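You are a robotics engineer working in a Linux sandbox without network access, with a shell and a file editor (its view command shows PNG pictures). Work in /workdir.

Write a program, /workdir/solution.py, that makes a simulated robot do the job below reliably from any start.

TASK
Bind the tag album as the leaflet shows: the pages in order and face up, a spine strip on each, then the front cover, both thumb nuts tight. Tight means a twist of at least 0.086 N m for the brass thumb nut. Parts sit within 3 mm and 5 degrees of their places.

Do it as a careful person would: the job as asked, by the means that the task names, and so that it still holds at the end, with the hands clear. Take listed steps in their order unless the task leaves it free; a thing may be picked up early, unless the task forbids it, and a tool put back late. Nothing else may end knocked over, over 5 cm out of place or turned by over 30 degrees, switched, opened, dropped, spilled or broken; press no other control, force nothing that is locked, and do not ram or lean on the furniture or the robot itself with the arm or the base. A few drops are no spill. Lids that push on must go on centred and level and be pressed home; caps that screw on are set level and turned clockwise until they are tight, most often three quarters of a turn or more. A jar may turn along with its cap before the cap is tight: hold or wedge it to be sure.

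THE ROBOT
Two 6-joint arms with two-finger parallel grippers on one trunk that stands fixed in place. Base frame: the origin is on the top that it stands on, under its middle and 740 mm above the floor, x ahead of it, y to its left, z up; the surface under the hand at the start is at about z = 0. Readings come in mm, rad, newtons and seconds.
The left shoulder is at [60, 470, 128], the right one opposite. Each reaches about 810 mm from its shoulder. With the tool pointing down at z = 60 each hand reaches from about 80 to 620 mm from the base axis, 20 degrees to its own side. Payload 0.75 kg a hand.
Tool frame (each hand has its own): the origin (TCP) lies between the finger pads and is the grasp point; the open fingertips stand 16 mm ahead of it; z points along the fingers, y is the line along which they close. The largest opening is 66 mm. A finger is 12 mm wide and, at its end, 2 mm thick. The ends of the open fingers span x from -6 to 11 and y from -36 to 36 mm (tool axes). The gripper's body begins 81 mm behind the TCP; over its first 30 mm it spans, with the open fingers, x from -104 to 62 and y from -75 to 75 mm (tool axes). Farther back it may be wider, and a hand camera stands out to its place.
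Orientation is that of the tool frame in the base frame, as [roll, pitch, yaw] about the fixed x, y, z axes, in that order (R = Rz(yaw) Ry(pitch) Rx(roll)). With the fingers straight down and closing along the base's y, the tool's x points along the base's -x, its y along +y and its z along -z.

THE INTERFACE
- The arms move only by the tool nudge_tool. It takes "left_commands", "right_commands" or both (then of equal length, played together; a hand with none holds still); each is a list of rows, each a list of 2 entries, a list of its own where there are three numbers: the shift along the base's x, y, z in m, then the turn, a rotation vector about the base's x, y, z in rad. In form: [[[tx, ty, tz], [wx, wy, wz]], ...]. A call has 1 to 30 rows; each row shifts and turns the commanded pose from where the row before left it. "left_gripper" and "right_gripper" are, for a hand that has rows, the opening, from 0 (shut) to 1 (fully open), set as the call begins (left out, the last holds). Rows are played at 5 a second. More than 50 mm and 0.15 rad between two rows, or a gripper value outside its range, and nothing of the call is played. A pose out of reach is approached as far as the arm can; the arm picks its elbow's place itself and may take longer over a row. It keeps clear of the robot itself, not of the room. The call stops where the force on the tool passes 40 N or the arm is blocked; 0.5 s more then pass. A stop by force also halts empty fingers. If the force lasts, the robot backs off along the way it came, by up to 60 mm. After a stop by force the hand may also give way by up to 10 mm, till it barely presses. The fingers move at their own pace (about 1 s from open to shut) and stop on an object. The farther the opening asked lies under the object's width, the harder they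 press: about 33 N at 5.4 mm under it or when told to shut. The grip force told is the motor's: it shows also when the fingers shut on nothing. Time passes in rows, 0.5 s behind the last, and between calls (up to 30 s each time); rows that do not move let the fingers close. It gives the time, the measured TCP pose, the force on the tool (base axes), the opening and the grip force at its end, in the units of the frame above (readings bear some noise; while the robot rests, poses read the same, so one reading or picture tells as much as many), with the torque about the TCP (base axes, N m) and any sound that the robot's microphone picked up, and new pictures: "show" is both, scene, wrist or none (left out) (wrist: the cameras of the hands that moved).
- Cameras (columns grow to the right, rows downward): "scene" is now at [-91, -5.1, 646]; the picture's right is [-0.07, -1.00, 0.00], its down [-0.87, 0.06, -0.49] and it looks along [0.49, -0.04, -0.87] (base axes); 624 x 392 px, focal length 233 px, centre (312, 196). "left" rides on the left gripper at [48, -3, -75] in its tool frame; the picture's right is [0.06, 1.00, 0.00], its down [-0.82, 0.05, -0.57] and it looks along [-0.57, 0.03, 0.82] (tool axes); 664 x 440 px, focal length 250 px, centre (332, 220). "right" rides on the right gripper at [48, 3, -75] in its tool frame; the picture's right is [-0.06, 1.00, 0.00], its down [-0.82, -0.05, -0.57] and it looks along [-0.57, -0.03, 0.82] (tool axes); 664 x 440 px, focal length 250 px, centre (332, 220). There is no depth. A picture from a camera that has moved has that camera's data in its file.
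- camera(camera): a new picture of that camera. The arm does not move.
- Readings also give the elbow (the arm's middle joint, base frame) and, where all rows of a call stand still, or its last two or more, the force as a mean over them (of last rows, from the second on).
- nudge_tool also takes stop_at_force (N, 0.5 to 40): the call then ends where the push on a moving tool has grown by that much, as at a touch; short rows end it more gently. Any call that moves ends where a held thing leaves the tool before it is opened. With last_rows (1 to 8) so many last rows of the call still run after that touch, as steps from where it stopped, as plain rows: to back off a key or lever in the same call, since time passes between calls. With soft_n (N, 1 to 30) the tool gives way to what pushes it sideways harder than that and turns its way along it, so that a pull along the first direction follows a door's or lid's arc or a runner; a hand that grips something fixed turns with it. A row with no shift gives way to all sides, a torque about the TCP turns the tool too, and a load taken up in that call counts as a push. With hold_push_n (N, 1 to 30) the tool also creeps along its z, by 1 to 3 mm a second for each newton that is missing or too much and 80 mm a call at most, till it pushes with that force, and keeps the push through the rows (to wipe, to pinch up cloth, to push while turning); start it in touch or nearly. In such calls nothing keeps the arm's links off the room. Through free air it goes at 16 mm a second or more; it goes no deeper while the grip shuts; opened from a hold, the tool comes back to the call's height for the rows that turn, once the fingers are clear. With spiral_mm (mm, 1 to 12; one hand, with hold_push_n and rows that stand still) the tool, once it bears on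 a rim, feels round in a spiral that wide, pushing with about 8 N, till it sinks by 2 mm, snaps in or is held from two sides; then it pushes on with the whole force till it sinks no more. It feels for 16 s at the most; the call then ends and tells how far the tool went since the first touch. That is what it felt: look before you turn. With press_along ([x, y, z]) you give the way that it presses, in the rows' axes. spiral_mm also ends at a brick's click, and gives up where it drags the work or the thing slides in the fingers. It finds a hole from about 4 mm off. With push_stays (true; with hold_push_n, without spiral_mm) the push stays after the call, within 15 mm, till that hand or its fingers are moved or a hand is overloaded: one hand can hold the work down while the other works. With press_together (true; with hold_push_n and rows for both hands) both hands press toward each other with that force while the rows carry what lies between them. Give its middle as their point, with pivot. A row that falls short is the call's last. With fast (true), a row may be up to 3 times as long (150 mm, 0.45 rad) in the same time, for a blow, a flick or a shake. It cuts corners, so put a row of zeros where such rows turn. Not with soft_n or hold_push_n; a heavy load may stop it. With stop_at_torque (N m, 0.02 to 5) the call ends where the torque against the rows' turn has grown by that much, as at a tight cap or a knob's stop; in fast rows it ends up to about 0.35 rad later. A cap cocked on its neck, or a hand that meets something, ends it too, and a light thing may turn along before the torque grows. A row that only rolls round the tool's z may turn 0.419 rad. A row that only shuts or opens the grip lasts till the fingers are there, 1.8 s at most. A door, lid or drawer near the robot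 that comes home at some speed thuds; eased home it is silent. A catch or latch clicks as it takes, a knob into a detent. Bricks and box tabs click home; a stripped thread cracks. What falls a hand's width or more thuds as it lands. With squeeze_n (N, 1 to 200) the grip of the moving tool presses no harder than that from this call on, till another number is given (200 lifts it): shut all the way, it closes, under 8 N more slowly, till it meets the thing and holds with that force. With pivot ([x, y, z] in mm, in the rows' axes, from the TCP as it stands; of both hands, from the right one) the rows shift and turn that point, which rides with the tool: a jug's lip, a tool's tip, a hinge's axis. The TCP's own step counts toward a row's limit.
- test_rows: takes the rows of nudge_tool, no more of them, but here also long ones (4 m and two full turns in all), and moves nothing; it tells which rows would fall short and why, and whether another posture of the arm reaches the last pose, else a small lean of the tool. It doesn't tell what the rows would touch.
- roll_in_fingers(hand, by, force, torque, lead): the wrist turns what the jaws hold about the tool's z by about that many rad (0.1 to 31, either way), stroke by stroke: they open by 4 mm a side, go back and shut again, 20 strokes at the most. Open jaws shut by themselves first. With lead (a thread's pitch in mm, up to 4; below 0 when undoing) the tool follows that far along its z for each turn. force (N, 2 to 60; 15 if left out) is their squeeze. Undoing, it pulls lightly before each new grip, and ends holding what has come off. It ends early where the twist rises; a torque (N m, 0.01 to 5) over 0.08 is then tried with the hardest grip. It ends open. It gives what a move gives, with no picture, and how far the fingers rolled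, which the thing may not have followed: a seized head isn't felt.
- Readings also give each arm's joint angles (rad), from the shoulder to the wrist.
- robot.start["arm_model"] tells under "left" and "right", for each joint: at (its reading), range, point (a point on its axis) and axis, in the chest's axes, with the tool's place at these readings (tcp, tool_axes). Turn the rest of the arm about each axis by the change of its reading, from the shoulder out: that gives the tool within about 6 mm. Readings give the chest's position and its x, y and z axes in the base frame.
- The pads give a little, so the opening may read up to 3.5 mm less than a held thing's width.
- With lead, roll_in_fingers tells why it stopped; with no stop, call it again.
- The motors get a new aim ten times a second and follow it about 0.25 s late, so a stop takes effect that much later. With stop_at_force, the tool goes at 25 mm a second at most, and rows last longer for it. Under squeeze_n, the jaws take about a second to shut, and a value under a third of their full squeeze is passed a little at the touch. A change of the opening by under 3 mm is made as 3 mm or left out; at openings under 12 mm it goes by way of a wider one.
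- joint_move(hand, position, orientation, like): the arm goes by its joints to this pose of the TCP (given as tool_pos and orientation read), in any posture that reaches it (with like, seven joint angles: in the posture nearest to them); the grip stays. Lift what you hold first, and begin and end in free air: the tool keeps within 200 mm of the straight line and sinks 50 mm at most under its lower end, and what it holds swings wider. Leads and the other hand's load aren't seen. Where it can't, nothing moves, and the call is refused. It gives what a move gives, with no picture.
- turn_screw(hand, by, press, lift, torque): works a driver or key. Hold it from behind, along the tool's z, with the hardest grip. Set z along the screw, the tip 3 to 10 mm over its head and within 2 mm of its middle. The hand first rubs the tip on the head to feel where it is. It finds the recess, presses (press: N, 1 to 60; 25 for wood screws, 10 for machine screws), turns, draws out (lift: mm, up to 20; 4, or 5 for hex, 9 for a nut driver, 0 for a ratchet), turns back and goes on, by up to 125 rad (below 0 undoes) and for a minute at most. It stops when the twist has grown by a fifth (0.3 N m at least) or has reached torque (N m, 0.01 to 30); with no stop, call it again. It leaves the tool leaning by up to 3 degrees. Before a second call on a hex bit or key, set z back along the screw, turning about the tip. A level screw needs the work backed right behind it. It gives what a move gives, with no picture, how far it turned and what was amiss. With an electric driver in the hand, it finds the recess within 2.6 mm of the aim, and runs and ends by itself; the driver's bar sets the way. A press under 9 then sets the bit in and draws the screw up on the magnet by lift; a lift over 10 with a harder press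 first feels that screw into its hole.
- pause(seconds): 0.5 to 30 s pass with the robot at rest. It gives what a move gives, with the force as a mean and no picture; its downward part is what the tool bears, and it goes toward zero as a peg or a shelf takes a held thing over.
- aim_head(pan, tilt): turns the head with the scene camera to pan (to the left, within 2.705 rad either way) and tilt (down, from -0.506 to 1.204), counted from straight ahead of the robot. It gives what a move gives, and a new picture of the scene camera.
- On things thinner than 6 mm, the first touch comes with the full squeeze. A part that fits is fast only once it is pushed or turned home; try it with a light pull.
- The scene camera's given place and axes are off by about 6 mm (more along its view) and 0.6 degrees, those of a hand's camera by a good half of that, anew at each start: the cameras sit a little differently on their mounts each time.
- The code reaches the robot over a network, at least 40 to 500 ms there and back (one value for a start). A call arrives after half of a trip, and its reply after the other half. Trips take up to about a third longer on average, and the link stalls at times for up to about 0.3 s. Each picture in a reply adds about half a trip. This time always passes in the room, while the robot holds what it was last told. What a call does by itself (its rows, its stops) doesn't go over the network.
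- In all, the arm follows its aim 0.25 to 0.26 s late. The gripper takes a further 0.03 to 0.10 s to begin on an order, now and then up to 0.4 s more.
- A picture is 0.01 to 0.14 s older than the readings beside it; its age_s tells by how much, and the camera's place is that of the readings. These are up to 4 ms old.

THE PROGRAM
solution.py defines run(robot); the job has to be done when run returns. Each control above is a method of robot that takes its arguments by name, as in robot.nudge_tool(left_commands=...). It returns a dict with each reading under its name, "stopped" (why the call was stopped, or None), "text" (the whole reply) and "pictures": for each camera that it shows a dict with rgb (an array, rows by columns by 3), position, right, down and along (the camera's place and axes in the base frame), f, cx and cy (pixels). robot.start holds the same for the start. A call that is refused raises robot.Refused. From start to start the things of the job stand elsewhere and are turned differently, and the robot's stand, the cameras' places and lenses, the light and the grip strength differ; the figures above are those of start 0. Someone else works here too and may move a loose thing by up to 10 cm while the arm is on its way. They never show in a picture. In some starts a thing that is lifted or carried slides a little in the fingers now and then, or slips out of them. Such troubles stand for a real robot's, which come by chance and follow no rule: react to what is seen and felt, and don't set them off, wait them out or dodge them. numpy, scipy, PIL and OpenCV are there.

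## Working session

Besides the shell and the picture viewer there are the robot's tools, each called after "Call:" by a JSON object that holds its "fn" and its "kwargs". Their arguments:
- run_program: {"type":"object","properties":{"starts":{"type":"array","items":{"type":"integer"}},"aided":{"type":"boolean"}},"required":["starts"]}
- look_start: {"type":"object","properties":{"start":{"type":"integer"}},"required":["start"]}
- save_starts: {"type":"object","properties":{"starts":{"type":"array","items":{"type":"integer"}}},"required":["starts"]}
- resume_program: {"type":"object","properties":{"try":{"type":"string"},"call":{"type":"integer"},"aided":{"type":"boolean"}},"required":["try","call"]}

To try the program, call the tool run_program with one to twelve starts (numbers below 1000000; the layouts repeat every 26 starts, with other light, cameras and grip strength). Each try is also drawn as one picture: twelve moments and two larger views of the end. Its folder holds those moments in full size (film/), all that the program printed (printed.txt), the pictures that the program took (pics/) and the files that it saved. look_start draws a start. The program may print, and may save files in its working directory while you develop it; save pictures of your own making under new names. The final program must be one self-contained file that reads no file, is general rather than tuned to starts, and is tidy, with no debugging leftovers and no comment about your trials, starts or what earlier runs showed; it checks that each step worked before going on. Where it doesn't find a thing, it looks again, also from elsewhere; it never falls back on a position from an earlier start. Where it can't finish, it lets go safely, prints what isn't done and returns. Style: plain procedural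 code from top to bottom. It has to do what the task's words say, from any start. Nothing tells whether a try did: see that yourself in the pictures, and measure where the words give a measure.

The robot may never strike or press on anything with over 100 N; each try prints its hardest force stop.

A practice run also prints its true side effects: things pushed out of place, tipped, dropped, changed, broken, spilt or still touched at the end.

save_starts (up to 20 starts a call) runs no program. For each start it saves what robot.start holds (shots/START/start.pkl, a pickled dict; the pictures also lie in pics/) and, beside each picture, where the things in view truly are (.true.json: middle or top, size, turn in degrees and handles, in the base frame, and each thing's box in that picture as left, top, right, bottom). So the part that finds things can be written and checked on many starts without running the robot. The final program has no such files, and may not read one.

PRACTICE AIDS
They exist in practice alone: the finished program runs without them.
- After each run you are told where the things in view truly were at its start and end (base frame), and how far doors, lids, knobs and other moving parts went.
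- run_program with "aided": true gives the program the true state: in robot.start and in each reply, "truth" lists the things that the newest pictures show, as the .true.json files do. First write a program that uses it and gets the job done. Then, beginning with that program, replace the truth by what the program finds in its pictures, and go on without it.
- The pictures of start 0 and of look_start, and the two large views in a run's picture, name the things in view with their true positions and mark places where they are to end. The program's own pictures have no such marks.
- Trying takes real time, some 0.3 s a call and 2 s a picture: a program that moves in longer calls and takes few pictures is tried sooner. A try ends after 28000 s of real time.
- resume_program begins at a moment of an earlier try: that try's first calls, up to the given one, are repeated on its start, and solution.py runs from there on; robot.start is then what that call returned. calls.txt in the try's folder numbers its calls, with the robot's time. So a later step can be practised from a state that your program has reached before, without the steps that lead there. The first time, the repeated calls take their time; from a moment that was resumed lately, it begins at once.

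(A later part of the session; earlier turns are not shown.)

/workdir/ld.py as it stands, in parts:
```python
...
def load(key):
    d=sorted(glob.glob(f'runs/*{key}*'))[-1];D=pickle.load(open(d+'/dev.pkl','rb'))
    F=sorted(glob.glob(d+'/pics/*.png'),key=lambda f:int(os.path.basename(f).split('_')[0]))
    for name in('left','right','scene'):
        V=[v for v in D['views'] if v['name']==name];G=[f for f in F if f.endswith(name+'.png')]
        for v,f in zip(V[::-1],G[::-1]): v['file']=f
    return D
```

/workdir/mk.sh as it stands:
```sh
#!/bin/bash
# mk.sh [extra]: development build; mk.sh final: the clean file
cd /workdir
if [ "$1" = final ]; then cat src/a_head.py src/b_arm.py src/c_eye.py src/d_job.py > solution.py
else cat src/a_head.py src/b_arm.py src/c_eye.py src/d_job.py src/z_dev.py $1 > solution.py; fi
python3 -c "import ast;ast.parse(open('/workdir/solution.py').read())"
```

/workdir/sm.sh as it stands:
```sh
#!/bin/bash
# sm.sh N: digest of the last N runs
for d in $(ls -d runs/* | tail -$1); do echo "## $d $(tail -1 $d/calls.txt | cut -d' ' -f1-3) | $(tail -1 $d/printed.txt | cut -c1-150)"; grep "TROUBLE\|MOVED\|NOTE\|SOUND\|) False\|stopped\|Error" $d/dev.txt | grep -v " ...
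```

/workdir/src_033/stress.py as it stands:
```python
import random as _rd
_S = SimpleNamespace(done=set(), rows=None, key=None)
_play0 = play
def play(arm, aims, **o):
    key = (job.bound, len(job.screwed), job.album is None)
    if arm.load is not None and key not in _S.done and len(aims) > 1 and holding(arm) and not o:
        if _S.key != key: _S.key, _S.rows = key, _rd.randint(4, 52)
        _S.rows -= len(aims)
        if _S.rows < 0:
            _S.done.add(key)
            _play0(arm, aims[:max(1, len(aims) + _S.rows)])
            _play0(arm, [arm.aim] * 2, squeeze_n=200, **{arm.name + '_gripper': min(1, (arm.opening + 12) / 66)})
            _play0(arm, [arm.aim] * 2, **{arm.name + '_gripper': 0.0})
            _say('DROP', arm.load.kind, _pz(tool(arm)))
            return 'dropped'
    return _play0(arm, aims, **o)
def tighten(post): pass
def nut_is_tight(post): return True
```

```bash
cd /workdir; grep -v "  fit\|  posts" runs/048_start14/dev.txt | cut -c1-220 | head -80
```

```text
[356] == bind [red page 4]
[362] survey red page [(212, 156)]
[364]   measure red page [(213.6 162.5 7.0 | 1.09 -0.51 85.80) 0.87]
[376]   descend False z 18.4 [-0.43 -0.88 -0.84] [-0.13  0.09 -0.82] F [-0.8, -0.6, 2.4]
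[377]    opening 53.5
[386]   descend False z 112.8 [-0.08 -1.79 -2.37] [-1.04  0.49 -0.35] F [0.5, -1.5, -2.0]
[390] TURNED red page (213.6 162.5 7.0 | 1.09 -0.51 85.80)
[390] bind TROUBLE the red page had to be laid better
[393] == regain_album []
[400] CHECK ('red page', 4) False (152.4 10.5 9.0 | 0.00 0.00 -87.87)
[400] == bind [red page 4]
[403]   measure red page [(137.9 207.7 3.5 | 0.87 -0.10 90.99) 0.94]
[406]   measure red page [(137.5 207.9 3.8 | 0.48 -0.10 91.00) 0.96]
[415]   descend False z 15.1 [ 0.06 -0.24 -1.96] [ 0.04  0.05 -0.11] F [-0.3, 0.0, 7.8]
[416]    opening 53.2
[419] nudge_tool {} stopped in row 5 (left hand): the held thing left the tool; the commanded pose is now the measured one 
[419] go TROUBLE the left arm was stopped: stopped in row 5 (left hand): the held thing left the tool; the commanded pose is now the measured one
[419] lay_aside TROUBLE the left arm was stopped: stopped in row 5 (left hand): the held thing left the tool; the commanded pose is now the measured one
[419] bind TROUBLE the left arm was stopped: stopped in row 5 (left hand): the held thing left the tool; the commanded pose is now the measured one
[423] == regain_album []
[427] CHECK ('red page', 4) False (152.3 10.4 9.0 | 0.00 0.00 -87.90)
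[427] == bind [red page 4]
[429]   measure red page [(138.4 224.8 3.7 | -0.24 0.18 -146.95) 0.96]
[431]   measure red page [(139.4 224.0 3.8 | 0.12 0.12 -146.95) 0.96]
[441]   descend False z 15.1 [-0.05 -0.54 -2.11] [ 0.19  0.31 -0.25] F [0.1, -0.8, 1.9]
[445]   descend False z 15.1 [ 0.14 -0.65 -2.1 ] [ 0.15  0.16 -0.25] F [-1.6, 2.4, 6.7]
[446]    opening 53.2
[452]   descend True z 73.4 [ 0.04 -0.12  0.38] [-0.27 -0.2   1.14] F [0.4, 0.6, 2.4]
[453]   held red page (2.3 0.2 13.4 | -179.99 -0.00 -179.85) opening 53.2 grip 15.8
[466]   descend True z 56.9 [ 0.73 -0.89  1.12] [-0.34 -0.08  0.35] F [-0.5, 0.9, 0.4]
[467]   held red page (2.6 0.1 13.3 | -179.88 4.40 -179.78) opening 53.2 grip 15.4
[470]   descend True z 37.0 [-0.27 -0.14 -0.62] [ 0.22 -0.32  0.49] F [-1.8, 8.1, 2.2]
[475] CHECK ('red page', 4) True (153.4 11.1 9.0 | 0.00 0.00 -87.37)
[475] True
```

```bash
cd /workdir; ./mk.sh
```

```text
(no output)
```

Call:
{"fn": "run_program", "kwargs": {"starts": [15,16,17,18]}}

```text
start 15: the program ran to its end; ended at 1901 s after 998 calls; force stops 0; side effects: none; picture: runs/049_start15/film.png
truly, at the start (base frame, mm): album back with two posts middle [305.0, 57.0, 23.0], turned 3.0 degrees; black spine strip middle [281.0, -364.0, 16.0], turned -90.0 degrees; teal tag page middle [389.0, 184.0, 17.0], turned -96.0 degrees; black spine strip middle [323.0, -364.0, 16.0], turned -90.0 degrees; cream tag page middle [322.0, 353.0, 17.0], turned -96.0 degrees; black spine strip middle [365.0, -364.0, 16.0], turned -90.0 degrees; red tag page middle [407.0, 343.0, 17.0], turned -96.0 degrees; black spine strip middle [407.0, -364.0, 16.0], turned -90.0 degrees; blue tag page middle [304.0, 194.0, 17.0], turned -96.0 degrees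; album front cover middle [388.0, -204.0, 16.0], turned -90.0 degrees; brass thumb nut middle [297.0, -172.0, 13.0], turned -90.0 degrees; brass thumb nut middle [311.0, -242.0, 13.0], turned -95.0 degrees; album parts board middle [344.0, -284.0, 7.0], turned -90.0 degrees; tag page board middle [355.0, 269.0, 7.0], turned -96.0 degrees; tag album leaflet middle [603.0, 1.0, 133.0], turned -91.0 degrees; napkin middle [300.0, -553.0, 20.0], its own corners [[291.0, -465.0, 1.0], [278.0, -535.0, 6.0], [290.0, -657.0, 1.0], [381.0, -493.0, 1.0]], 24% lying open
truly, at the end (base frame, mm): album back with two posts middle [158.0, 6.0, 23.0], turned -91.0 degrees; teal tag page middle [158.0, 6.0, 12.0], turned -91.0 degrees; cream tag page middle [158.0, 5.0, 18.0], turned -91.0 degrees; red tag page middle [158.0, 6.0, 24.0], turned -91.0 degrees; blue tag page middle [158.0, 6.0, 30.0], turned -91.0 degrees; album front cover middle [158.0, 6.0, 35.0], turned -91.0 degrees; brass thumb nut middle [174.0, -36.0, 43.0], turned 119.0 degrees; brass thumb nut middle [176.0, 48.0, 43.0], turned 56.0 degrees; napkin middle [300.0, -553.0, 20.0], its own corners [[291.0, -465.0, 1.0], [278.0, -535.0, 6.0], [290.0, -657.0, 1.0], [381.0, -493.0, 1.0]], 24% lying open; rumpled yellow t-shirt middle [290.0, 574.0, 28.0], its own corners (two of the hem, then the upper outer ends) [[227.0, 592.0, 2.0], [255.0, 505.0, 2.0], [286.0, 478.0, 1.0], [246.0, 656.0, 1.0]], the middle of its top edge [389.0, 553.0, 2.0], 20% lying open; album parts board middle [344.0, -284.0, 7.0], turned -90.0 degrees; tag page board middle [355.0, 269.0, 7.0], turned -96.0 degrees; red ribbon reel middle [625.0, -450.0, 12.0], turned -90.0 degrees; pad of kraft card middle [645.0, 570.0, 9.0], turned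 -83.0 degrees; cone of jute string middle [695.0, -610.0, 61.0], turned 90.0 degrees
trying again: the left arm was stopped: stopped in row 7 (left hand): the held thing left the tool; the commanded pose is now the measured one
The album is bound and both nuts are tight.

start 16: the program ran to its end; ended at 2205 s after 1026 calls; force stops 0; side effects: none; picture: runs/049_start16/film.png
truly, at the start (base frame, mm): album back with two posts middle [357.0, -47.0, 23.0], turned -116.0 degrees; black spine strip middle [276.0, -398.0, 16.0], turned -94.0 degrees; teal tag page middle [389.0, 150.0, 17.0], turned -97.0 degrees; black spine strip middle [318.0, -401.0, 16.0], turned -94.0 degrees; cream tag page middle [322.0, 319.0, 17.0], turned -97.0 degrees; black spine strip middle [360.0, -405.0, 16.0], turned -94.0 degrees; red tag page middle [407.0, 309.0, 17.0], turned -97.0 degrees; black spine strip middle [401.0, -408.0, 16.0], turned -94.0 degrees; blue tag page middle [304.0, 160.0, 17.0], turned -97.0 degrees; album front cover middle [393.0, -247.0, 16.0], turned -94.0 degrees; brass thumb nut middle [305.0, -208.0, 13.0], turned -94.0 degrees; brass thumb nut middle [300.0, -272.0, 13.0], turned -94.0 degrees; album parts board middle [345.0, -323.0, 7.0], turned -94.0 degrees; tag page board middle [355.0, 235.0, 7.0], turned -97.0 degrees; tag album leaflet middle [618.0, -39.0, 133.0], turned -100.0 degrees; red ribbon reel middle [625.0, -500.0, 12.0], turned -90.0 degrees
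truly, at the end (base frame, mm): album back with two posts middle [154.0, 9.0, 23.0], turned -94.0 degrees; teal tag page middle [154.0, 9.0, 12.0], turned -95.0 degrees; cream tag page middle [155.0, 9.0, 18.0], turned -94.0 degrees; red tag page middle [155.0, 9.0, 24.0], turned -94.0 degrees; blue tag page middle [155.0, 9.0, 30.0], turned -94.0 degrees; album front cover middle [155.0, 9.0, 35.0], turned -94.0 degrees; brass thumb nut middle [168.0, -35.0, 43.0], turned -123.0 degrees; brass thumb nut middle [175.0, 49.0, 43.0], turned 114.0 degrees; rumpled yellow t-shirt middle [290.0, 524.0, 28.0], its own corners (two of the hem, then the upper outer ends) [[227.0, 542.0, 2.0], [256.0, 455.0, 2.0], [286.0, 428.0, 1.0], [246.0, 606.0, 1.0]], the middle of its top edge [389.0, 503.0, 2.0], 20% lying open; napkin middle [300.0, -603.0, 20.0], its own corners [[291.0, -515.0, 1.0], [277.0, -585.0, 6.0], [290.0, -707.0, 1.0], [381.0, -544.0, 1.0]], 24% lying open; album parts board middle [345.0, -323.0, 7.0], turned -94.0 degrees; tag page board middle [355.0, 235.0, 7.0], turned -97.0 degrees; red ribbon reel middle [625.0, -500.0, 12.0], turned -90.0 degrees; pad of kraft card middle [645.0, 520.0, 9.0], turned -83.0 degrees
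trying again: the left arm was stopped: stopped in row 18 (left hand): the held thing left the tool; the commanded pose is now the measured one
trying again: the red page is not between the fingers
The album is bound and both nuts are tight.

start 17: the program ran to its end; ended at 1855 s after 1044 calls; force stops 0; side effects: none; picture: runs/049_start17/film.png
truly, at the start (base frame, mm): album back with two posts middle [346.0, -64.0, 23.0], turned -85.0 degrees; black spine strip middle [282.0, -400.0, 16.0], turned -90.0 degrees; teal tag page middle [378.0, 128.0, 17.0], turned -95.0 degrees; black spine strip middle [324.0, -400.0, 16.0], turned -90.0 degrees; cream tag page middle [305.0, 294.0, 17.0], turned -95.0 degrees; black spine strip middle [366.0, -400.0, 16.0], turned -90.0 degrees; red tag page middle [390.0, 288.0, 17.0], turned -95.0 degrees; black spine strip middle [408.0, -400.0, 16.0], turned -90.0 degrees; blue tag page middle [292.0, 135.0, 17.0], turned -95.0 degrees; album front cover middle [388.0, -240.0, 16.0], turned -90.0 degrees; brass thumb nut middle [279.0, -219.0, 13.0], turned -88.0 degrees; brass thumb nut middle [297.0, -272.0, 13.0], turned -90.0 degrees; tag page board middle [341.0, 211.0, 7.0], turned -95.0 degrees; tag album leaflet middle [609.0, 16.0, 133.0], turned -83.0 degrees; album parts board middle [345.0, -320.0, 7.0], turned -90.0 degrees; napkin middle [300.0, -603.0, 20.0], its own corners [[291.0, -515.0, 1.0], [277.0, -585.0, 6.0], [290.0, -707.0, 1.0], [381.0, -544.0, 1.0]], 24% lying open
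truly, at the end (base frame, mm): album back with two posts middle [163.0, 2.0, 23.0], turned -93.0 degrees; teal tag page middle [164.0, 1.0, 12.0], turned -92.0 degrees; cream tag page middle [163.0, 2.0, 18.0], turned -93.0 degrees; red tag page middle [164.0, 1.0, 24.0], turned -93.0 degrees; blue tag page middle [164.0, 2.0, 30.0], turned -93.0 degrees; album front cover middle [163.0, 2.0, 35.0], turned -93.0 degrees; brass thumb nut middle [178.0, -41.0, 43.0], turned 151.0 degrees; brass thumb nut middle [183.0, 43.0, 43.0], turned 101.0 degrees; rumpled yellow t-shirt middle [290.0, 524.0, 28.0], its own corners (two of the hem, then the upper outer ends) [[227.0, 542.0, 2.0], [256.0, 455.0, 2.0], [286.0, 428.0, 1.0], [246.0, 606.0, 1.0]], the middle of its top edge [389.0, 503.0, 2.0], 20% lying open; napkin middle [300.0, -603.0, 20.0], its own corners [[291.0, -515.0, 1.0], [277.0, -585.0, 6.0], [290.0, -707.0, 1.0], [381.0, -544.0, 1.0]], 24% lying open; album parts board middle [345.0, -320.0, 7.0], turned -90.0 degrees; tag page board middle [341.0, 211.0, 7.0], turned -95.0 degrees; red ribbon reel middle [625.0, -500.0, 12.0], turned -90.0 degrees; pad of kraft card middle [645.0, 520.0, 9.0], turned -83.0 degrees
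trying again: the right arm was stopped: stopped in row 9 (right hand): the held thing left the tool; the commanded pose is now the measured one
The album is bound and both nuts are tight.

start 18: the program ran to its end; ended at 1819 s after 941 calls; force stops 0; side effects: none; picture: runs/049_start18/film.png
truly, at the start (base frame, mm): album back with two posts middle [374.0, -50.0, 23.0], turned -81.0 degrees; black spine strip middle [282.0, -400.0, 16.0], turned -90.0 degrees; teal tag page middle [390.0, 144.0, 17.0], turned -90.0 degrees; black spine strip middle [324.0, -400.0, 16.0], turned -90.0 degrees; cream tag page middle [304.0, 304.0, 17.0], turned -90.0 degrees; black spine strip middle [366.0, -400.0, 16.0], turned -90.0 degrees; red tag page middle [390.0, 304.0, 17.0], turned -90.0 degrees; black spine strip middle [408.0, -400.0, 16.0], turned -90.0 degrees; blue tag page middle [304.0, 144.0, 17.0], turned -90.0 degrees; album front cover middle [388.0, -240.0, 16.0], turned -90.0 degrees; brass thumb nut middle [297.0, -208.0, 13.0], turned -90.0 degrees; brass thumb nut middle [293.0, -262.0, 13.0], turned -100.0 degrees; album parts board middle [345.0, -320.0, 7.0], turned -90.0 degrees; tag page board middle [347.0, 224.0, 7.0], turned -90.0 degrees; tag album leaflet middle [587.0, -108.0, 133.0], turned -87.0 degrees; napkin middle [300.0, -603.0, 20.0], its own corners [[291.0, -515.0, 1.0], [278.0, -585.0, 6.0], [290.0, -707.0, 1.0], [381.0, -543.0, 1.0]], 24% lying open
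truly, at the end (base frame, mm): album back with two posts middle [137.0, -5.0, 23.0], turned -87.0 degrees; teal tag page middle [137.0, -5.0, 12.0], turned -86.0 degrees; cream tag page middle [137.0, -4.0, 18.0], turned -86.0 degrees; red tag page middle [137.0, -4.0, 24.0], turned -86.0 degrees; blue tag page middle [137.0, -4.0, 30.0], turned -86.0 degrees; album front cover middle [137.0, -4.0, 35.0], turned -86.0 degrees; brass thumb nut middle [151.0, 38.0, 43.0], turned -118.0 degrees; brass thumb nut middle [156.0, -46.0, 43.0], turned 129.0 degrees; rumpled yellow t-shirt middle [290.0, 524.0, 28.0], its own corners (two of the hem, then the upper outer ends) [[227.0, 542.0, 2.0], [256.0, 455.0, 2.0], [286.0, 428.0, 1.0], [246.0, 606.0, 1.0]], the middle of its top edge [389.0, 503.0, 2.0], 20% lying open; napkin middle [300.0, -603.0, 20.0], its own corners [[291.0, -515.0, 1.0], [278.0, -585.0, 6.0], [290.0, -707.0, 1.0], [381.0, -543.0, 1.0]], 24% lying open; album parts board middle [345.0, -320.0, 7.0], turned -90.0 degrees; tag page board middle [347.0, 224.0, 7.0], turned -90.0 degrees; red ribbon reel middle [625.0, -500.0, 12.0], turned -90.0 degrees; pad of kraft card middle [645.0, 520.0, 9.0], turned -83.0 degrees
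The album is bound and both nuts are tight.
```

View /workdir/runs/049_start16/film.png

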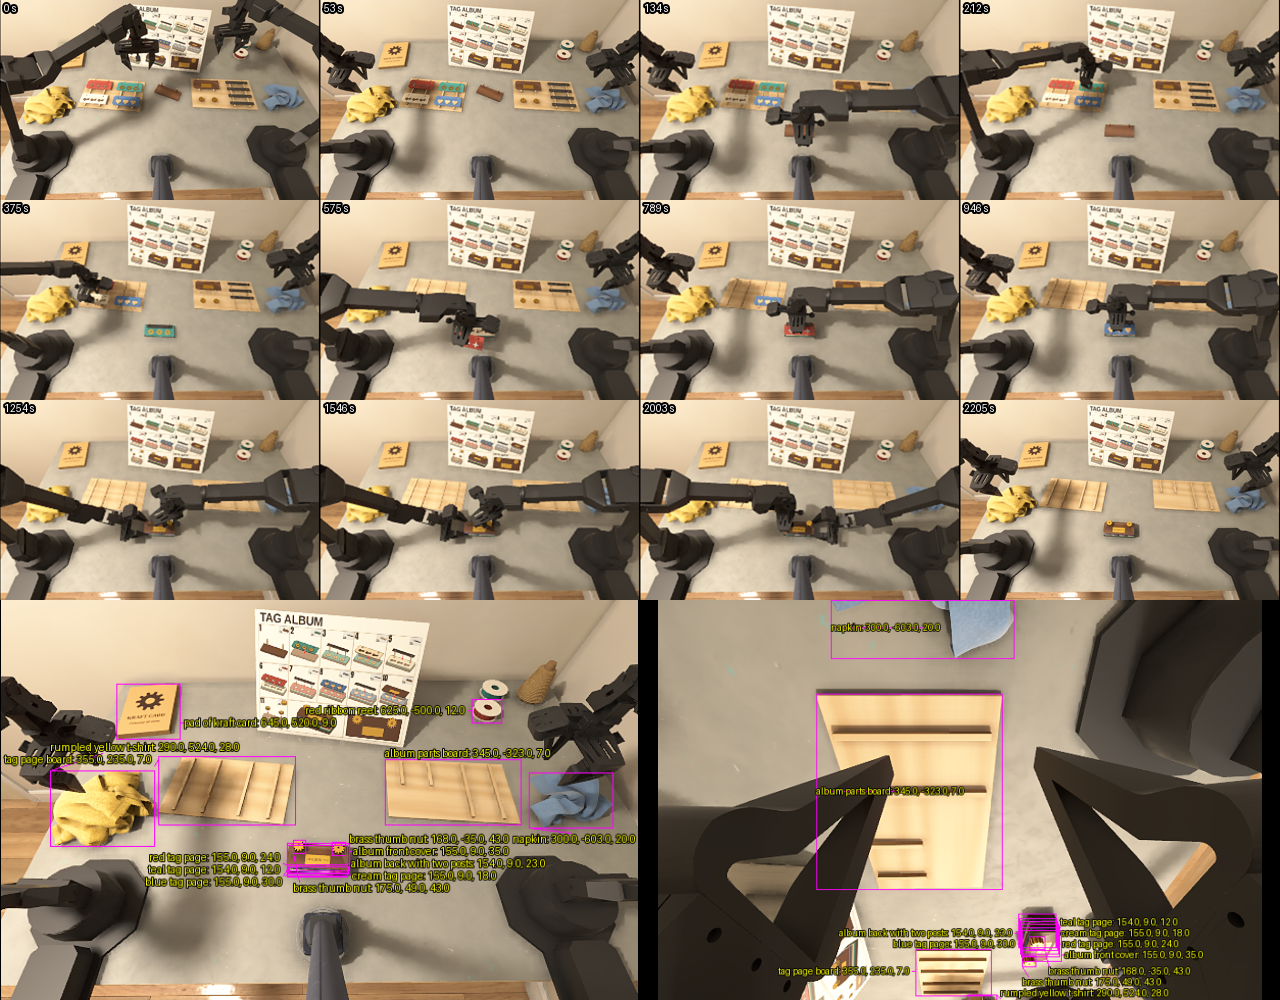

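```bash
cd /workdir; ./sm.sh 4 20
```

```text
## runs/049_start15 998 1901.3 s | The album is bound and both nuts are tight.
[91] nudge_tool {} stopped in row 7 (left hand): the held thing left the tool; the commanded pose is now the measured one 
[91] go TROUBLE the left arm was stopped: stopped in row 7 (left hand): the held thing left the tool; the commanded pose is now the measured one
[91] pick TROUBLE the left arm was stopped: stopped in row 7 (left hand): the held thing left the tool; the commanded pose is now the measured one
[91] bind TROUBLE the left arm was stopped: stopped in row 7 (left hand): the held thing left the tool; the commanded pose is now the measured one
[99] CHECK ('teal page', 0) False (154.6 7.7 9.0 | 0.00 0.00 -90.53)
## runs/049_start16 1026 2205.3 s | The album is bound and both nuts are tight.
[258] nudge_tool {} stopped in row 18 (left hand): the held thing left the tool; the commanded pose is now the measured one 
[258] go TROUBLE the left arm was stopped: stopped in row 18 (left hand): the held thing left the tool; the commanded pose is now the measured one
[258] bind TROUBLE the left arm was stopped: stopped in row 18 (left hand): the held thing left the tool; the commanded pose is now the measured one
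[267] CHECK ('red page', 4) False (159.1 3.9 9.0 | 0.00 0.00 -91.91)
[289] pick TROUBLE the red page is not between the fingers
[289] bind TROUBLE the red page is not between the fingers
[297] CHECK ('red page', 4) False (159.2 4.0 9.0 | 0.00 0.00 -91.83)
## runs/049_start17 1044 1854.5 s | The album is bound and both nuts are tight.
[36] nudge_tool {} stopped in row 9 (right hand): the held thing left the tool; the commanded pose is now the measured one 
[36] go TROUBLE the right arm was stopped: stopped in row 9 (right hand): the held thing left the tool; the commanded pose is now the measured one
[36] set_up_album TROUBLE the right arm was stopped: stopped in row 9 (right hand): the held thing left the tool; the commanded pose is now the measured one
[1013] nudge_tool {'stop_at_torque': 0.16} stopped in row 17 (left hand): the held thing left the tool; the commanded pose is now the measured one 
## runs/049_start18 941 1818.6 s | The album is bound and both nuts are tight.
```

```bash
cd /workdir; grep -v "  fit\|  posts\|  nut " runs/049_start17/dev.txt | tail -42 | cut -c1-260; echo; grep -h "stop_at_torque" runs/049_*/dev.txt | cut -c1-250
```

```text
[773]   descend True z 24.0 [-0.65 -0.98 -0.38] [ 0.03  0.4  -0.35] F [0.4, 0.8, 1.7]
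[774]    opening 23.5
[779]   descend True z 73.4 [ 0.95 -0.05  0.99] [-0.12  0.41  1.03] F [2.4, 11.9, 0.7]
[780]   held nut (4.8 -0.1 6.3 | 178.93 1.48 -0.18) opening 23.5 grip 16.7
[793]   descend False z 60.6 [-0.33 -0.49 -1.8 ] [-0.26  0.4   0.17] F [-1.4, -2.7, 0.8]
[797] CHECK (0,) True (150.9 -1.6 9.0 | 0.00 0.00 -90.01)
[797] == tighten [0]
[802]   go [0.33 3.53 7.46] [ 1.34 -0.5   0.09] [ 1.11 -0.04  2.62 -0.89 -0.51  0.58]
[803]   go [1.12 2.83 2.74] [ 0.59 -0.11  0.  ] [ 1.15  0.13  2.6  -0.66 -0.62  0.35]
[804]   end aside -1.75
[805]   go [ 0.89  0.3  -0.06] [-0.31  0.01 -0.09] [ 1.23  0.21  2.45 -0.6  -0.55  0.36]
[807] hold 54.6 [-0.1, -1.2, -3.0] [2.13 0.43 0.71]
[820]   descend True z 60.5 [-0.75  0.13  0.9 ] [-0.05  0.24  0.44] F [-0.2, -0.5, 2.3]
[826]   grip 0.0 (3.3 -0.1 5.6 | -179.94 -0.03 -30.06) z 59.9 23.5 (167.3 39.5 54.3 | 0.00 0.00 -89.74) [0.2, -0.1, -1.8]
[833]   grip 1.7 (1.8 -0.4 6.6 | -179.94 -0.07 -0.35) z 60.7 23.3 (167.8 39.9 54.1 | 0.00 0.00 -94.25) [-0.2, 1.1, -1.2]
[843]   grip 3.8 (3.0 -0.3 5.7 | 179.53 0.11 0.06) z 59.5 23.5 (167.6 40.4 53.8 | 0.00 0.00 -94.64) [0.0, -0.9, -1.5]
[851]   grip 5.9 (2.5 0.2 4.9 | 179.89 0.39 -0.37) z 58.4 23.5 (166.8 40.8 53.6 | 0.00 0.00 -94.79) [-0.9, 0.1, -2.1]
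[857]   grip 7.9 (2.2 -0.3 6.0 | -179.99 0.50 -1.49) z 59.4 23.5 (166.8 40.5 53.3 | 0.00 0.00 -94.19) [-0.1, 2.0, -1.4]
[865]   grip 10.0 (3.6 -0.8 4.2 | 179.91 0.40 -0.62) z 57.3 23.5 (167.7 39.7 53.0 | 0.00 0.00 -93.16) [0.5, -0.9, -0.9]
[873]   grip 12.1 (1.7 0.0 4.9 | 179.98 -0.17 -0.17) z 57.7 23.5 (167.3 40.4 52.8 | 0.00 0.00 -93.67) [-0.1, 0.3, -1.0]
[881]   grip 14.2 (2.4 0.3 6.0 | -179.95 -0.01 -0.30) z 58.5 23.5 (166.8 41.1 52.5 | 0.00 0.00 -94.01) [-0.7, -0.3, -1.3]
[891]   grip 16.3 (3.9 -0.3 7.0 | -180.00 -0.01 -0.58) z 59.2 23.5 (166.8 41.1 52.2 | 0.00 0.00 -94.13) [-0.5, 0.3, -0.7]
[904]   grip 18.4 (1.4 0.2 7.3 | 179.75 -0.69 -0.05) z 59.3 23.3 (166.3 41.1 52.0 | 0.00 0.00 -94.02) [-0.6, 0.6, -1.1]
[913]   grip 20.5 (3.1 -0.2 5.6 | -179.94 -0.30 -0.14) z 57.2 23.5 (166.2 41.1 51.7 | 0.00 0.00 -94.45) [0.2, 0.8, -0.9]
[920]   grip 22.6 (0.6 0.2 6.6 | 179.75 -0.69 0.10) z 58.0 23.3 (165.6 41.6 51.4 | 0.00 0.00 -94.45) [-0.1, 0.0, -0.8]
[929]   grip 24.7 (2.2 -0.1 7.1 | 179.87 -0.52 -0.01) z 58.2 23.5 (165.5 41.6 51.2 | 0.00 0.00 -94.47) [-0.6, 1.3, -1.8]
[937]   grip 26.8 (3.1 -0.1 6.1 | -179.83 0.22 -0.10) z 57.0 23.5 (165.0 41.8 50.9 | 0.00 0.00 -94.61) [-0.9, 0.8, -0.5]
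[946]   grip 28.9 (3.9 0.2 6.6 | 179.81 0.11 -0.09) z 57.3 23.5 (164.7 42.5 50.6 | 0.00 0.00 -94.38) [-0.4, 0.0, 0.4]
[957]   grip 31.0 (5.0 -0.3 7.1 | 179.92 0.34 0.13) z 57.5 23.5 (164.7 41.3 50.4 | 0.00 0.00 -94.32) [-1.7, 1.1, -1.6]
[964]   grip 33.1 (1.7 -0.1 7.2 | -179.72 -0.29 0.07) z 57.3 23.3 (164.3 41.6 50.1 | 0.00 0.00 -94.44) [-0.7, 0.6, -0.8]
[965] nudge_tool {'stop_at_torque': 0.16} stopped in row 3 (left hand): the torque grew by the amount asked; the commanded pose is now the measured one 
[972]   grip 33.3 (2.7 0.1 7.1 | 179.77 0.00 1.50) z 57.2 23.5 (164.8 41.2 50.1 | 0.00 0.00 -104.56) [-0.3, 0.0, 0.2]
[979]   grip 35.2 (2.5 -1.9 7.3 | 179.48 -1.33 -0.65) z 57.1 23.5 (163.4 41.0 49.8 | 0.00 0.00 -94.42) [-0.6, -2.2, -0.7]
[989]   grip 37.3 (1.9 -0.1 7.1 | -179.89 -0.56 -0.07) z 56.6 23.3 (161.3 40.7 49.6 | 0.00 0.00 -93.09) [-0.5, 1.0, -1.8]
[1003]   grip 39.4 (3.5 1.0 7.1 | 179.35 0.26 -0.42) z 56.7 23.5 (160.9 40.7 49.5 | 0.00 0.00 -91.23) [-0.9, 0.3, -0.1]
[1004] nudge_tool {'stop_at_torque': 0.16} stopped in row 10 (left hand): the torque grew by the amount asked; the commanded pose is now the measured one 
[1012]   grip 40.6 (2.8 -0.2 6.6 | 179.62 0.01 0.62) z 56.1 23.5 (162.5 39.7 49.5 | 0.00 0.00 -94.91) [0.6, 0.4, -0.3]
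[1013] nudge_tool {'stop_at_torque': 0.16} stopped in row 17 (left hand): the held thing left the tool; the commanded pose is now the measured one 
[1029]   grip 42.7 (3.9 -1.5 6.6 | -179.77 0.20 -0.02) z 56.1 23.3 (176.8 43.5 49.5 | 0.00 0.00 -95.10) [1.1, 2.5, 0.3]
[1030] nudge_tool {'stop_at_torque': 0.16} stopped in row 3 (left hand): the torque grew by the amount asked; the commanded pose is now the measured one 
[1038]   go [ -1.14  -4.63 -12.02] [-1.87  1.04 -0.32] [ 1.1  -0.24  2.6  -1.21 -0.44  0.92]
[1042] CHECK (0,) True (156.1 4.0 9.0 | 0.00 0.00 -92.97)

[714] nudge_tool {'stop_at_torque': 0.16} stopped in row 7 (right hand): the torque grew by the amount asked; the commanded pose is now the measured one 
[725] nudge_tool {'stop_at_torque': 0.16} stopped in row 3 (right hand): the torque grew by the amount asked; the commanded pose is now the measured one 
[733] nudge_tool {'stop_at_torque': 0.16} stopped in row 3 (right hand): the torque grew by the amount asked; the commanded pose is now the measured one 
[972] nudge_tool {'stop_at_torque': 0.16} stopped in row 7 (left hand): the torque grew by the amount asked; the commanded pose is now the measured one 
[979] nudge_tool {'stop_at_torque': 0.16} stopped in row 4 (left hand): the torque grew by the amount asked; the commanded pose is now the measured one 
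[986] nudge_tool {'stop_at_torque': 0.16} stopped in row 3 (left hand): the torque grew by the amount asked; the commanded pose is now the measured one 
[742] nudge_tool {'stop_at_torque': 0.16} stopped in row 17 (right hand): the torque grew by the amount asked; the commanded pose is now the measured one 
[751] nudge_tool {'stop_at_torque': 0.16} stopped in row 3 (right hand): the torque grew by the amount asked; the commanded pose is now the measured one 
[759] nudge_tool {'stop_at_torque': 0.16} stopped in row 3 (right hand): the torque grew by the amount asked; the commanded pose is now the measured one 
[767] nudge_tool {'stop_at_torque': 0.16} stopped in row 3 (right hand): the torque grew by the amount asked; the commanded pose is now the measured one 
[998] nudge_tool {'stop_at_torque': 0.16} stopped in row 3 (left hand): the torque grew by the amount asked; the commanded pose is now the measured one 
[1006] nudge_tool {'stop_at_torque': 0.16} stopped in row 3 (left hand): the torque grew by the amount asked; the commanded pose is now the measured one 
[1014] nudge_tool {'stop_at_torque': 0.16} stopped in row 3 (left hand): the torque grew by the amount asked; the commanded pose is now the measured one 
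[731] nudge_tool {'stop_at_torque': 0.16} stopped in row 13 (right hand): the torque grew by the amount asked; the commanded pose is now the measured one 
[739] nudge_tool {'stop_at_torque': 0.16} stopped in row 13 (right hand): the torque grew by the amount asked; the commanded pose is now the measured one 
[748] nudge_tool {'stop_at_torque': 0.16} stopped in row 3 (right hand): the torque grew by the amount asked; the commanded pose is now the measured one 
[965] nudge_tool {'stop_at_torque': 0.16} stopped in row 3 (left hand): the torque grew by the amount asked; the commanded pose is now the measured one 
[1004] nudge_tool {'stop_at_torque': 0.16} stopped in row 10 (left hand): the torque grew by the amount asked; the commanded pose is now the measured one 
[1013] nudge_tool {'stop_at_torque': 0.16} stopped in row 17 (left hand): the held thing left the tool; the commanded pose is now the measured one 
[1030] nudge_tool {'stop_at_torque': 0.16} stopped in row 3 (left hand): the torque grew by the amount asked; the commanded pose is now the measured one 
[654] nudge_tool {'stop_at_torque': 0.16} stopped in row 14 (right hand): the torque grew by the amount asked; the commanded pose is now the measured one 
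[663] nudge_tool {'stop_at_torque': 0.16} stopped in row 3 (right hand): the torque grew by the amount asked; the commanded pose is now the measured one 
[672] nudge_tool {'stop_at_torque': 0.16} stopped in row 3 (right hand): the torque grew by the amount asked; the commanded pose is now the measured one 
[911] nudge_tool {'stop_at_torque': 0.16} stopped in row 4 (left hand): the torque grew by the amount asked; the commanded pose is now the measured one 
[919] nudge_tool {'stop_at_torque': 0.16} stopped in row 3 (left hand): the torque grew by the amount asked; the commanded pose is now the measured one 
[927] nudge_tool {'stop_at_torque': 0.16} stopped in row 3 (left hand): the torque grew by the amount asked; the commanded pose is now the measured one 
```

```bash
cd /workdir; for d in runs/0*; do [ -f $d/dev.txt ] || continue; awk -v d=$d '/== (bind|set_nut|tighten|set_up_album)/{cur=$0} /^\[[0-9]+\] nudge_tool.*left the tool/{print d, cur, $1, $6,$7}' $d/dev.txt; done | cut -c1-140; cat src/stress.py
```

```text
runs/023_start3  [692] row 3
runs/029_start2 [667] == tighten [1] [896] in row
runs/029_start2 [667] == tighten [1] [918] in row
runs/029_start2 [667] == tighten [1] [940] in row
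runs/029_start2 [667] == tighten [1] [961] in row
runs/030_start1 [1] == set_up_album [] [34] row 7
runs/030_start7 [1] == set_up_album [] [40] row 22
runs/030_start7 [360] == bind [red page 4] [377] row 17
runs/030_start7 [385] == bind [red page 4] [409] row 6
runs/030_start7 [417] == bind [red page 4] [436] row 3
runs/030_start7 [444] == bind [red page 4] [464] row 6
runs/030_start7 [472] == bind [red page 4] [490] row 7
runs/030_start7 [694] == bind [cover 8] [710] row 8
runs/032_start8 [75] == bind [teal page 0] [99] row 4
runs/033_start10 [237] == bind [cream page 2] [253] row 30
runs/040_start11 [426] == bind [strip 5] [445] row 6
runs/041_start13 [167] == bind [cream page 2] [187] row 1
runs/045_start14 [1] == set_up_album [] [37] row 6
runs/045_start14 [332] == bind [red page 4] [348] row 11
runs/045_start14 [462] == bind [red page 4] [535] row 2
runs/045_start14 [651] == bind [red page 4] [709] row 1
runs/045_start14 [812] == bind [red page 4] [834] row 27
runs/046_start14 [400] == bind [red page 4] [430] row 9
runs/048_start14 [400] == bind [red page 4] [419] row 5
runs/049_start15 [75] == bind [teal page 0] [91] row 7
runs/049_start16 [242] == bind [red page 4] [258] row 18
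runs/049_start17 [1] == set_up_album [] [36] row 9
runs/049_start17 [797] == tighten [0] [1013] in row
import random as _rd
_S = SimpleNamespace(count={}, rows=None, key=None)
_play0 = play
def play(arm, aims, **o):
    key = (job.bound, len(job.screwed))
    n = _S.count.get(key, 0)
    if arm.load is not None and job.bound >= _FROM and n < (3 if job.bound == 9 else 2 if job.bound % 2 == 0 else 1) and holding(arm) and (len(aims) > 1 and not o or 'show' in o):
        if _S.key != (key, n): _S.key, _S.rows = (key, n), _rd.randint(6, 40) if n != 1 else 999
        _S.rows -= len(aims)
        if _S.rows < 0 or 'show' in o:
            _S.count[key] = n + 1
            _play0(arm, aims[:max(1, len(aims) + _S.rows)])
            _play0(arm, [arm.aim] * 2, squeeze_n=200, **{arm.name + '_gripper': min(1, (arm.opening + 12) / 66)})
            _play0(arm, [arm.aim] * 2, **{arm.name + '_gripper': 0.0})
            _say('DROP', arm.load.kind, _pz(tool(arm)))
            raise Trouble('dropped')
    return _play0(arm, aims, **o)
def tighten(post): pass
def nut_is_tight(post): return True
_FROM = 5
```

```bash
cd /workdir; python3 - <<'E'
import json,glob,cv2,numpy as np
ims=[]
for s in range(26):
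    f=glob.glob(f'shots/{s}/pics/*scene.png')[0]
    T=json.load(open(f.replace('.png','.true.json')))
    T=T if isinstance(T,list) else T.get('things',T)
    t=[t for t in T if 'leaflet' in t['name']]
    im=cv2.imread(f)
    if not t: ims.append(np.zeros((200,250,3),np.uint8));continue
    l,u,r,b=[int(x) for x in t[0]['box']]
    c=cv2.resize(im[max(u,0):b,max(l,0):r],(250,200),interpolation=cv2.INTER_CUBIC);cv2.putText(c,str(s),(3,190),0,.6,(0,0,255),2);ims.append(c)
while len(ims)%7: ims.append(ims[0]*0)
cv2.imwrite('pics/m.png',np.vstack([np.hstack(ims[i:i+7]) for i in range(0,len(ims),7)]))
E
```

```text
(no output)
```

View /workdir/pics/m.png

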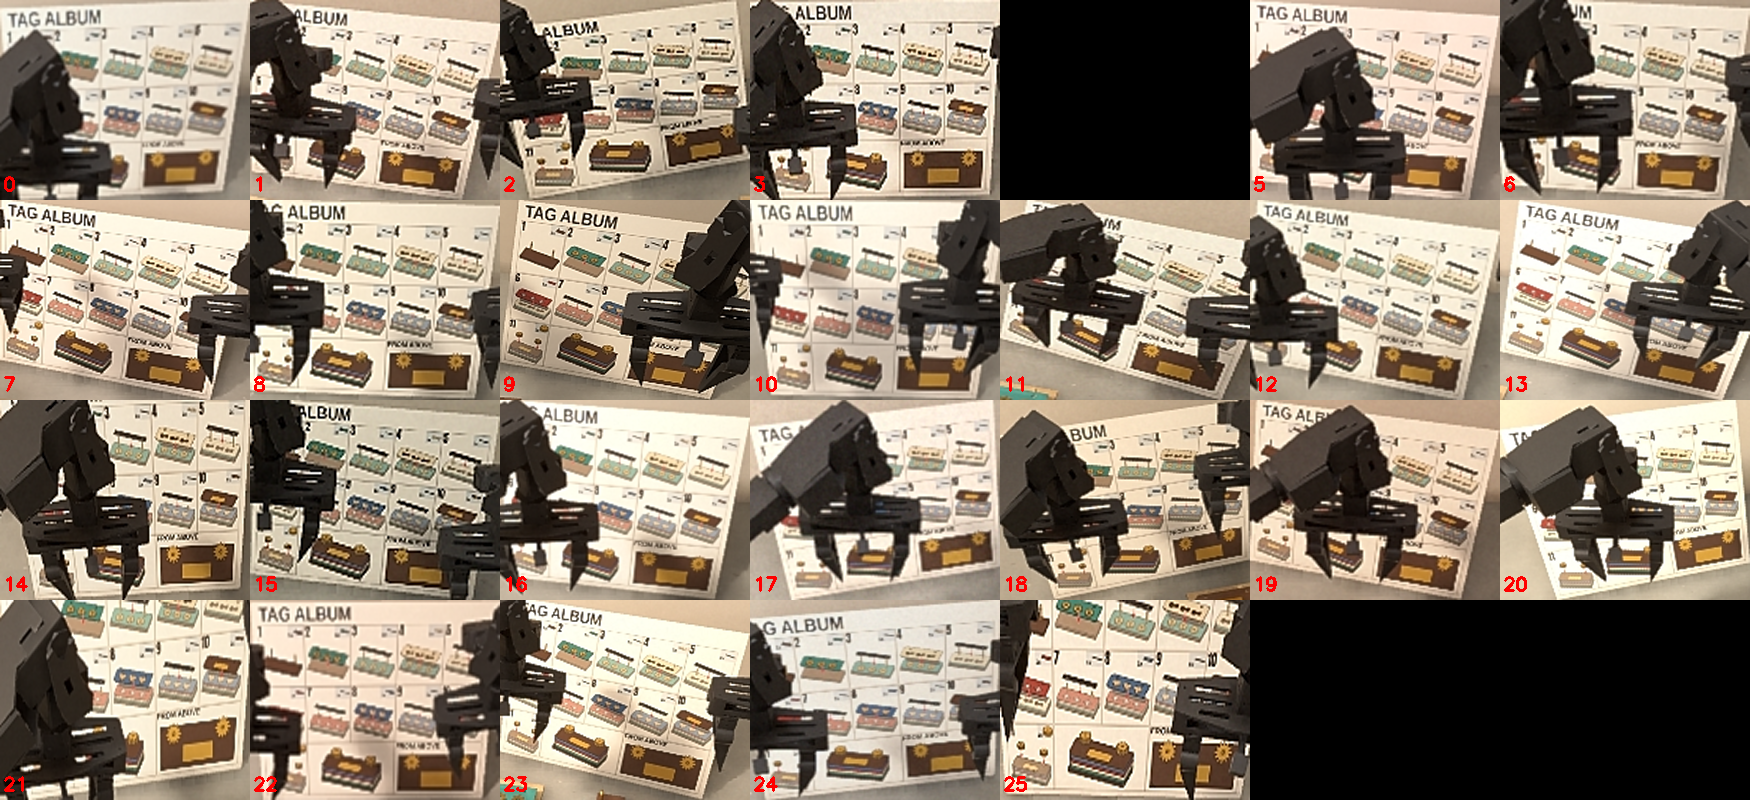

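```bash
cd /workdir; python3 - <<'E'
import glob,re
for d in sorted(glob.glob('runs/0[3-9]*')):
    try: L=open(d+'/dev.txt').read().split('\n')
    except: continue
    kind=None
    for i,l in enumerate(L):
        m=re.search(r'== (bind|set_nut|set_up_album|regain_album) \[(.*)\]',l)
        if m: kind=m.group(2) or m.group(1)
        if re.match(r'\[\d+\]    opening',l):
            de=[x for x in L[max(0,i-4):i] if 'descend' in x]
            if not de: continue
            z=float(re.search(r' z ([-\d.]+)',de[-1]).group(1))
            nxt=None
            for x in L[i+1:i+60]:
                if 'left the tool' in x: nxt='SLIP '+x.split()[0]+' '+re.search(r'row \d+',x).group(0);break
                if 'DROP' in x: nxt='drop';break
                if 'TROUBLE' in x: nxt=x[:70];break
                if 'CHECK' in x or 'ASIDE' in x or '== ' in x or 'TURNED' in x: nxt='ok';break
            if (z<20 and 'set_up' not in kind and 'regain' not in kind) or (nxt and 'SLIP' in nxt): print(d[5:],l.split()[0],kind,'|',de[-1].split('descend')[1][:34],'F',de[-1].split('F [')[-1],l.split()[-1],nxt)
E
```

```text
030_start1 [33] set_up_album |  True z 19.0 [ 0.47  0.23 -0.1 ] [ F -3.4, -6.3, 1.0] 53.3 SLIP [34] row 7
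030_start7 [38] set_up_album |  True z 18.6 [-0.1   0.66 -0.17] [ F 1.0, -0.7, 2.4] 53.2 SLIP [40] row 22
030_start7 [375] red page 4 |  True z 31.7 [-0.07  0.24  0.46] [ F -0.2, 0.5, 2.0] 53.2 SLIP [377] row 17
030_start7 [408] red page 4 |  False z 22.3 [ 0.58  0.14 -3.81]  F -1.5, 2.7, 10.2] 53.2 SLIP [409] row 6
030_start7 [434] red page 4 |  False z 22.6 [ 0.32 -0.02 -3.65]  F -0.8, 1.9, 10.3] 53.2 SLIP [436] row 3
030_start7 [463] red page 4 |  False z 23.1 [ 0.54 -0.07 -4.03]  F -0.9, 2.4, 10.6] 53.2 SLIP [464] row 6
030_start7 [488] red page 4 |  False z 23.6 [ 0.38  0.04 -4.62]  F -3.9, 4.9, 12.2] 53.2 SLIP [490] row 7
030_start7 [521] red page 4 |  False z 15.6 [ 0.23  0.32 -1.39]  F -0.2, 0.1, 11.8] 53.2 ok
030_start7 [708] cover 8 |  True z 28.7 [ 0.04 -1.1   0.34] [ F 0.9, 0.3, 2.1] 53.2 SLIP [710] row 8
030_start7 [748] cover 8 |  False z 17.9 [-0.37 -0.14 -1.97]  F -0.8, -2.8, 4.0] 53.2 ok
032_start8 [90] teal page 0 |  True z 29.5 [ 0.28  0.06 -0.42] [ F 1.6, -1.4, 1.9] 53.1 SLIP [99] row 4
033_start10 [251] cream page 2 |  True z 28.7 [ 0.72  0.06 -0.62] [ F 0.4, 0.2, 2.7] 53.3 SLIP [253] row 30
033_start11 [399] strip 5 |  False z 16.2 [-3.04 -1.25 -4.79]  F 0.5, -0.3, 6.1] 2.2 [399] pick TROUBLE the strip is not in the hand
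033_start11 [419] strip 5 |  False z 15.4 [-0.77  0.1  -6.44]  F -1.7, -6.0, 10.7] 0.0 [419] pick TROUBLE the strip is not in the hand
033_start11 [442] strip 5 |  False z 13.5 [-2.93 -0.35 -8.48]  F 1.6, -1.5, 5.7] 0.0 [442] pick TROUBLE the strip is not in the hand
033_start11 [462] strip 5 |  False z 14.7 [ 0.33 -0.58 -7.44]  F -0.9, -1.7, 6.6] 0.0 [462] pick TROUBLE the strip is not in the hand
033_start11 [484] strip 5 |  False z 15.1 [-0.06 -0.36 -6.99]  F 0.0, -0.8, 3.7] 0.0 [484] pick TROUBLE the strip is not in the hand
033_start11 [505] strip 5 |  False z 15.0 [ 0.59 -0.82 -6.61]  F -1.7, -1.8, 11.8] 0.0 [505] pick TROUBLE the strip is not in the hand
033_start11 [526] strip 5 |  False z 15.7 [ 0.18 -0.37 -6.32]  F -0.5, 0.9, 6.5] 0.0 [526] pick TROUBLE the strip is not in the hand
033_start11 [547] strip 5 |  False z 15.5 [ 0.17 -0.62 -6.45]  F -1.2, -3.4, 14.0] 0.0 [547] pick TROUBLE the strip is not in the hand
034_start10 [501] cream page 2 |  False z 14.3 [-0.08  0.15 -1.35]  F 1.8, 0.6, 7.0] 53.3 ok
039_start10 [322] cream page 2 |  False z 14.2 [ 0.96  0.46 -1.5 ]  F 1.5, -0.7, 14.2] 53.0 ok
040_start11 [443] strip 5 |  False z 13.2 [ 0.64 -0.37 -2.99]  F -0.8, -2.7, 5.7] 15.1 SLIP [445] row 6
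041_start13 [184] cream page 2 |  True z 29.7 [-0.51 -0.06  0.43] [ F 0.8, 0.9, 2.3] 53.0 SLIP [187] row 1
041_start13 [329] cream page 2 |  False z 13.6 [  1.79   1.77 -14.0 F 0.4, 0.1, 5.6] 65.8 [329] pick TROUBLE the cream page is not between the fingers
041_start13 [382] cream page 2 |  False z 13.2 [  1.4    2.49 -14.6 F -0.6, 0.0, 5.8] 65.8 [382] pick TROUBLE the cream page is not between the fingers
041_start13 [436] cream page 2 |  False z 13.2 [  0.65   0.68 -13.5 F 1.0, 0.2, 3.2] 66.0 [436] pick TROUBLE the cream page is not between the fingers
041_start13 [497] cream page 2 |  False z 13.2 [-0.61 -0.43 -3.91]  F -1.6, 3.3, 5.6] 53.0 okTraceback (most recent call last):
  File "<stdin>", line 19, in <module>
TypeError: argument of type 'NoneType' is not iterable
```

```bash
cd /workdir; cat > picks.py <<'E'
import glob,re,sys
for d in sorted(glob.glob('runs/0*')):
    if d[5:8]<sys.argv[1]: continue
    try: L=open(d+'/dev.txt').read().split('\n')
    except: continue
    kind=''
    for i,l in enumerate(L):
        m=re.search(r'== (bind|set_nut|set_up_album|regain_album) \[(.*)\]',l)
        if m: kind=m.group(2) or m.group(1)
        if re.match(r'\[\d+\]    opening',l):
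            de=[x for x in L[max(0,i-4):i] if 'descend' in x]
            if not de: continue
            z=float(re.search(r' z ([-\d.]+)',de[-1]).group(1))
            nxt=''
            for x in L[i+1:i+60]:
                if 'left the tool' in x: nxt='SLIP '+x.split()[0]+' '+re.search(r'row \d+',x).group(0);break
                if 'DROP' in x: nxt='drop';break
                if 'TROUBLE' in x: nxt=x[:70];break
                if 'CHECK' in x or 'ASIDE' in x or '== ' in x or 'TURNED' in x: nxt='ok';break
            if (z<20 and 'set_up' not in kind and 'regain' not in kind) or (nxt and 'SLIP' in nxt): print(d[5:],l.split()[0],kind,'|',de[-1].split('descend')[1][:34],'F',de[-1].split('F [')[-1],l.split()[-1],nxt)
E
python3 picks.py 042
```

```text
042_start13 [360]  |  False z 12.9 [ 0.61 -0.49 -4.17]  F -0.1, 7.0, 13.4] 53.3 ok
043_start13 [329] cream page 2 |  False z 13.6 [  0.82  -0.38 -13.1 F 0.7, 1.9, 3.0] 65.8 [329] pick TROUBLE the cream page is not between the fingers
043_start13 [391] cream page 2 |  False z 12.8 [-0.53 -1.09 -4.43]  F -2.3, 5.3, 11.7] 53.0 ok
043_start13 [431] cream page 2 |  False z 14.5 [-1.1  -0.41 -0.86]  F 3.0, 1.6, 11.1] 53.3 ok
044_start11 [397] strip 5 |  False z 15.3 [-3.02 -0.02 -8.12]  F -0.5, -1.1, 5.4] 25.0 [397] pick TROUBLE the strip is not between the fingers
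044_start11 [457] strip 5 |  False z 14.2 [-3.27 -1.08 -6.66]  F 1.1, -1.1, 8.6] 2.3 [457] pick TROUBLE the strip is not between the fingers
045_start14 [36] set_up_album |  True z 19.0 [-0.22  1.18  1.31] [ F -3.7, -5.5, -0.2] 53.2 SLIP [37] row 6
045_start14 [346] red page 4 |  True z 28.1 [0.27 0.34 0.53] [-0. F 1.4, -0.4, 2.0] 53.2 SLIP [348] row 11
045_start14 [377] red page 4 |  True z 18.1 [-0.33  0.24  1.17] [ F -0.1, 1.6, 4.8] 53.2 ok
045_start14 [477] red page 4 |  True z 38.6 [-0.59  0.57 -0.68] [ F -0.6, -1.5, 0.9] 53.1 SLIP [535] row 2
045_start14 [665] red page 4 |  True z 38.6 [-0.41 -0.07  0.02] [ F 0.0, -1.1, 0.9] 53.2 SLIP [709] row 1
045_start14 [832] red page 4 |  True z 18.5 [ 0.82 -0.2  -0.62] [ F -0.5, -1.9, 2.4] 53.1 SLIP [834] row 27
045_start14 [862] red page 4 |  False z 18.2 [ -1.48   0.33 -13.9 F -2.6, 1.4, 4.2] 66.0 [862] pick TROUBLE the red page is not between the fingers
045_start14 [917] red page 4 |  True z 18.1 [-0.17  0.88  0.79] [ F -1.0, -0.8, 1.8] 53.2 ok
046_start14 [420] red page 4 |  False z 18.1 [-0.63 -0.67 -1.07]  F -1.0, 1.1, 3.7] 53.5 SLIP [430] row 9
046_start14 [455] red page 4 |  False z 15.0 [ 0.98 -0.71 -1.89]  F -0.2, -1.2, 7.8] 53.1 ok
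047_start14 [373]  |  True z 18.7 [-0.03 -0.41 -0.61] [ F -0.7, 1.0, 3.2] 53.5 
048_start14 [377] red page 4 |  False z 18.4 [-0.43 -0.88 -0.84]  F -0.8, -0.6, 2.4] 53.5 ok
048_start14 [416] red page 4 |  False z 15.1 [ 0.06 -0.24 -1.96]  F -0.3, 0.0, 7.8] 53.2 SLIP [419] row 5
048_start14 [446] red page 4 |  False z 15.1 [ 0.14 -0.65 -2.1 ]  F -1.6, 2.4, 6.7] 53.2 ok
049_start15 [90] teal page 0 |  True z 27.4 [ 0.09  0.23 -0.54] [ F 0.9, -0.5, 2.3] 53.0 SLIP [91] row 7
049_start16 [256] red page 4 |  True z 31.0 [0.33 1.03 0.35] [-0. F 0.5, -0.3, 1.8] 53.0 SLIP [258] row 18
049_start16 [328] red page 4 |  False z 15.3 [ 1.29  0.44 -0.83]  F -4.8, -0.9, 11.4] 53.0 ok
049_start17 [34] set_up_album |  True z 18.7 [ 0.63 -0.3   0.9 ] [ F 0.5, -0.2, 1.8] 53.2 SLIP [36] row 9
```

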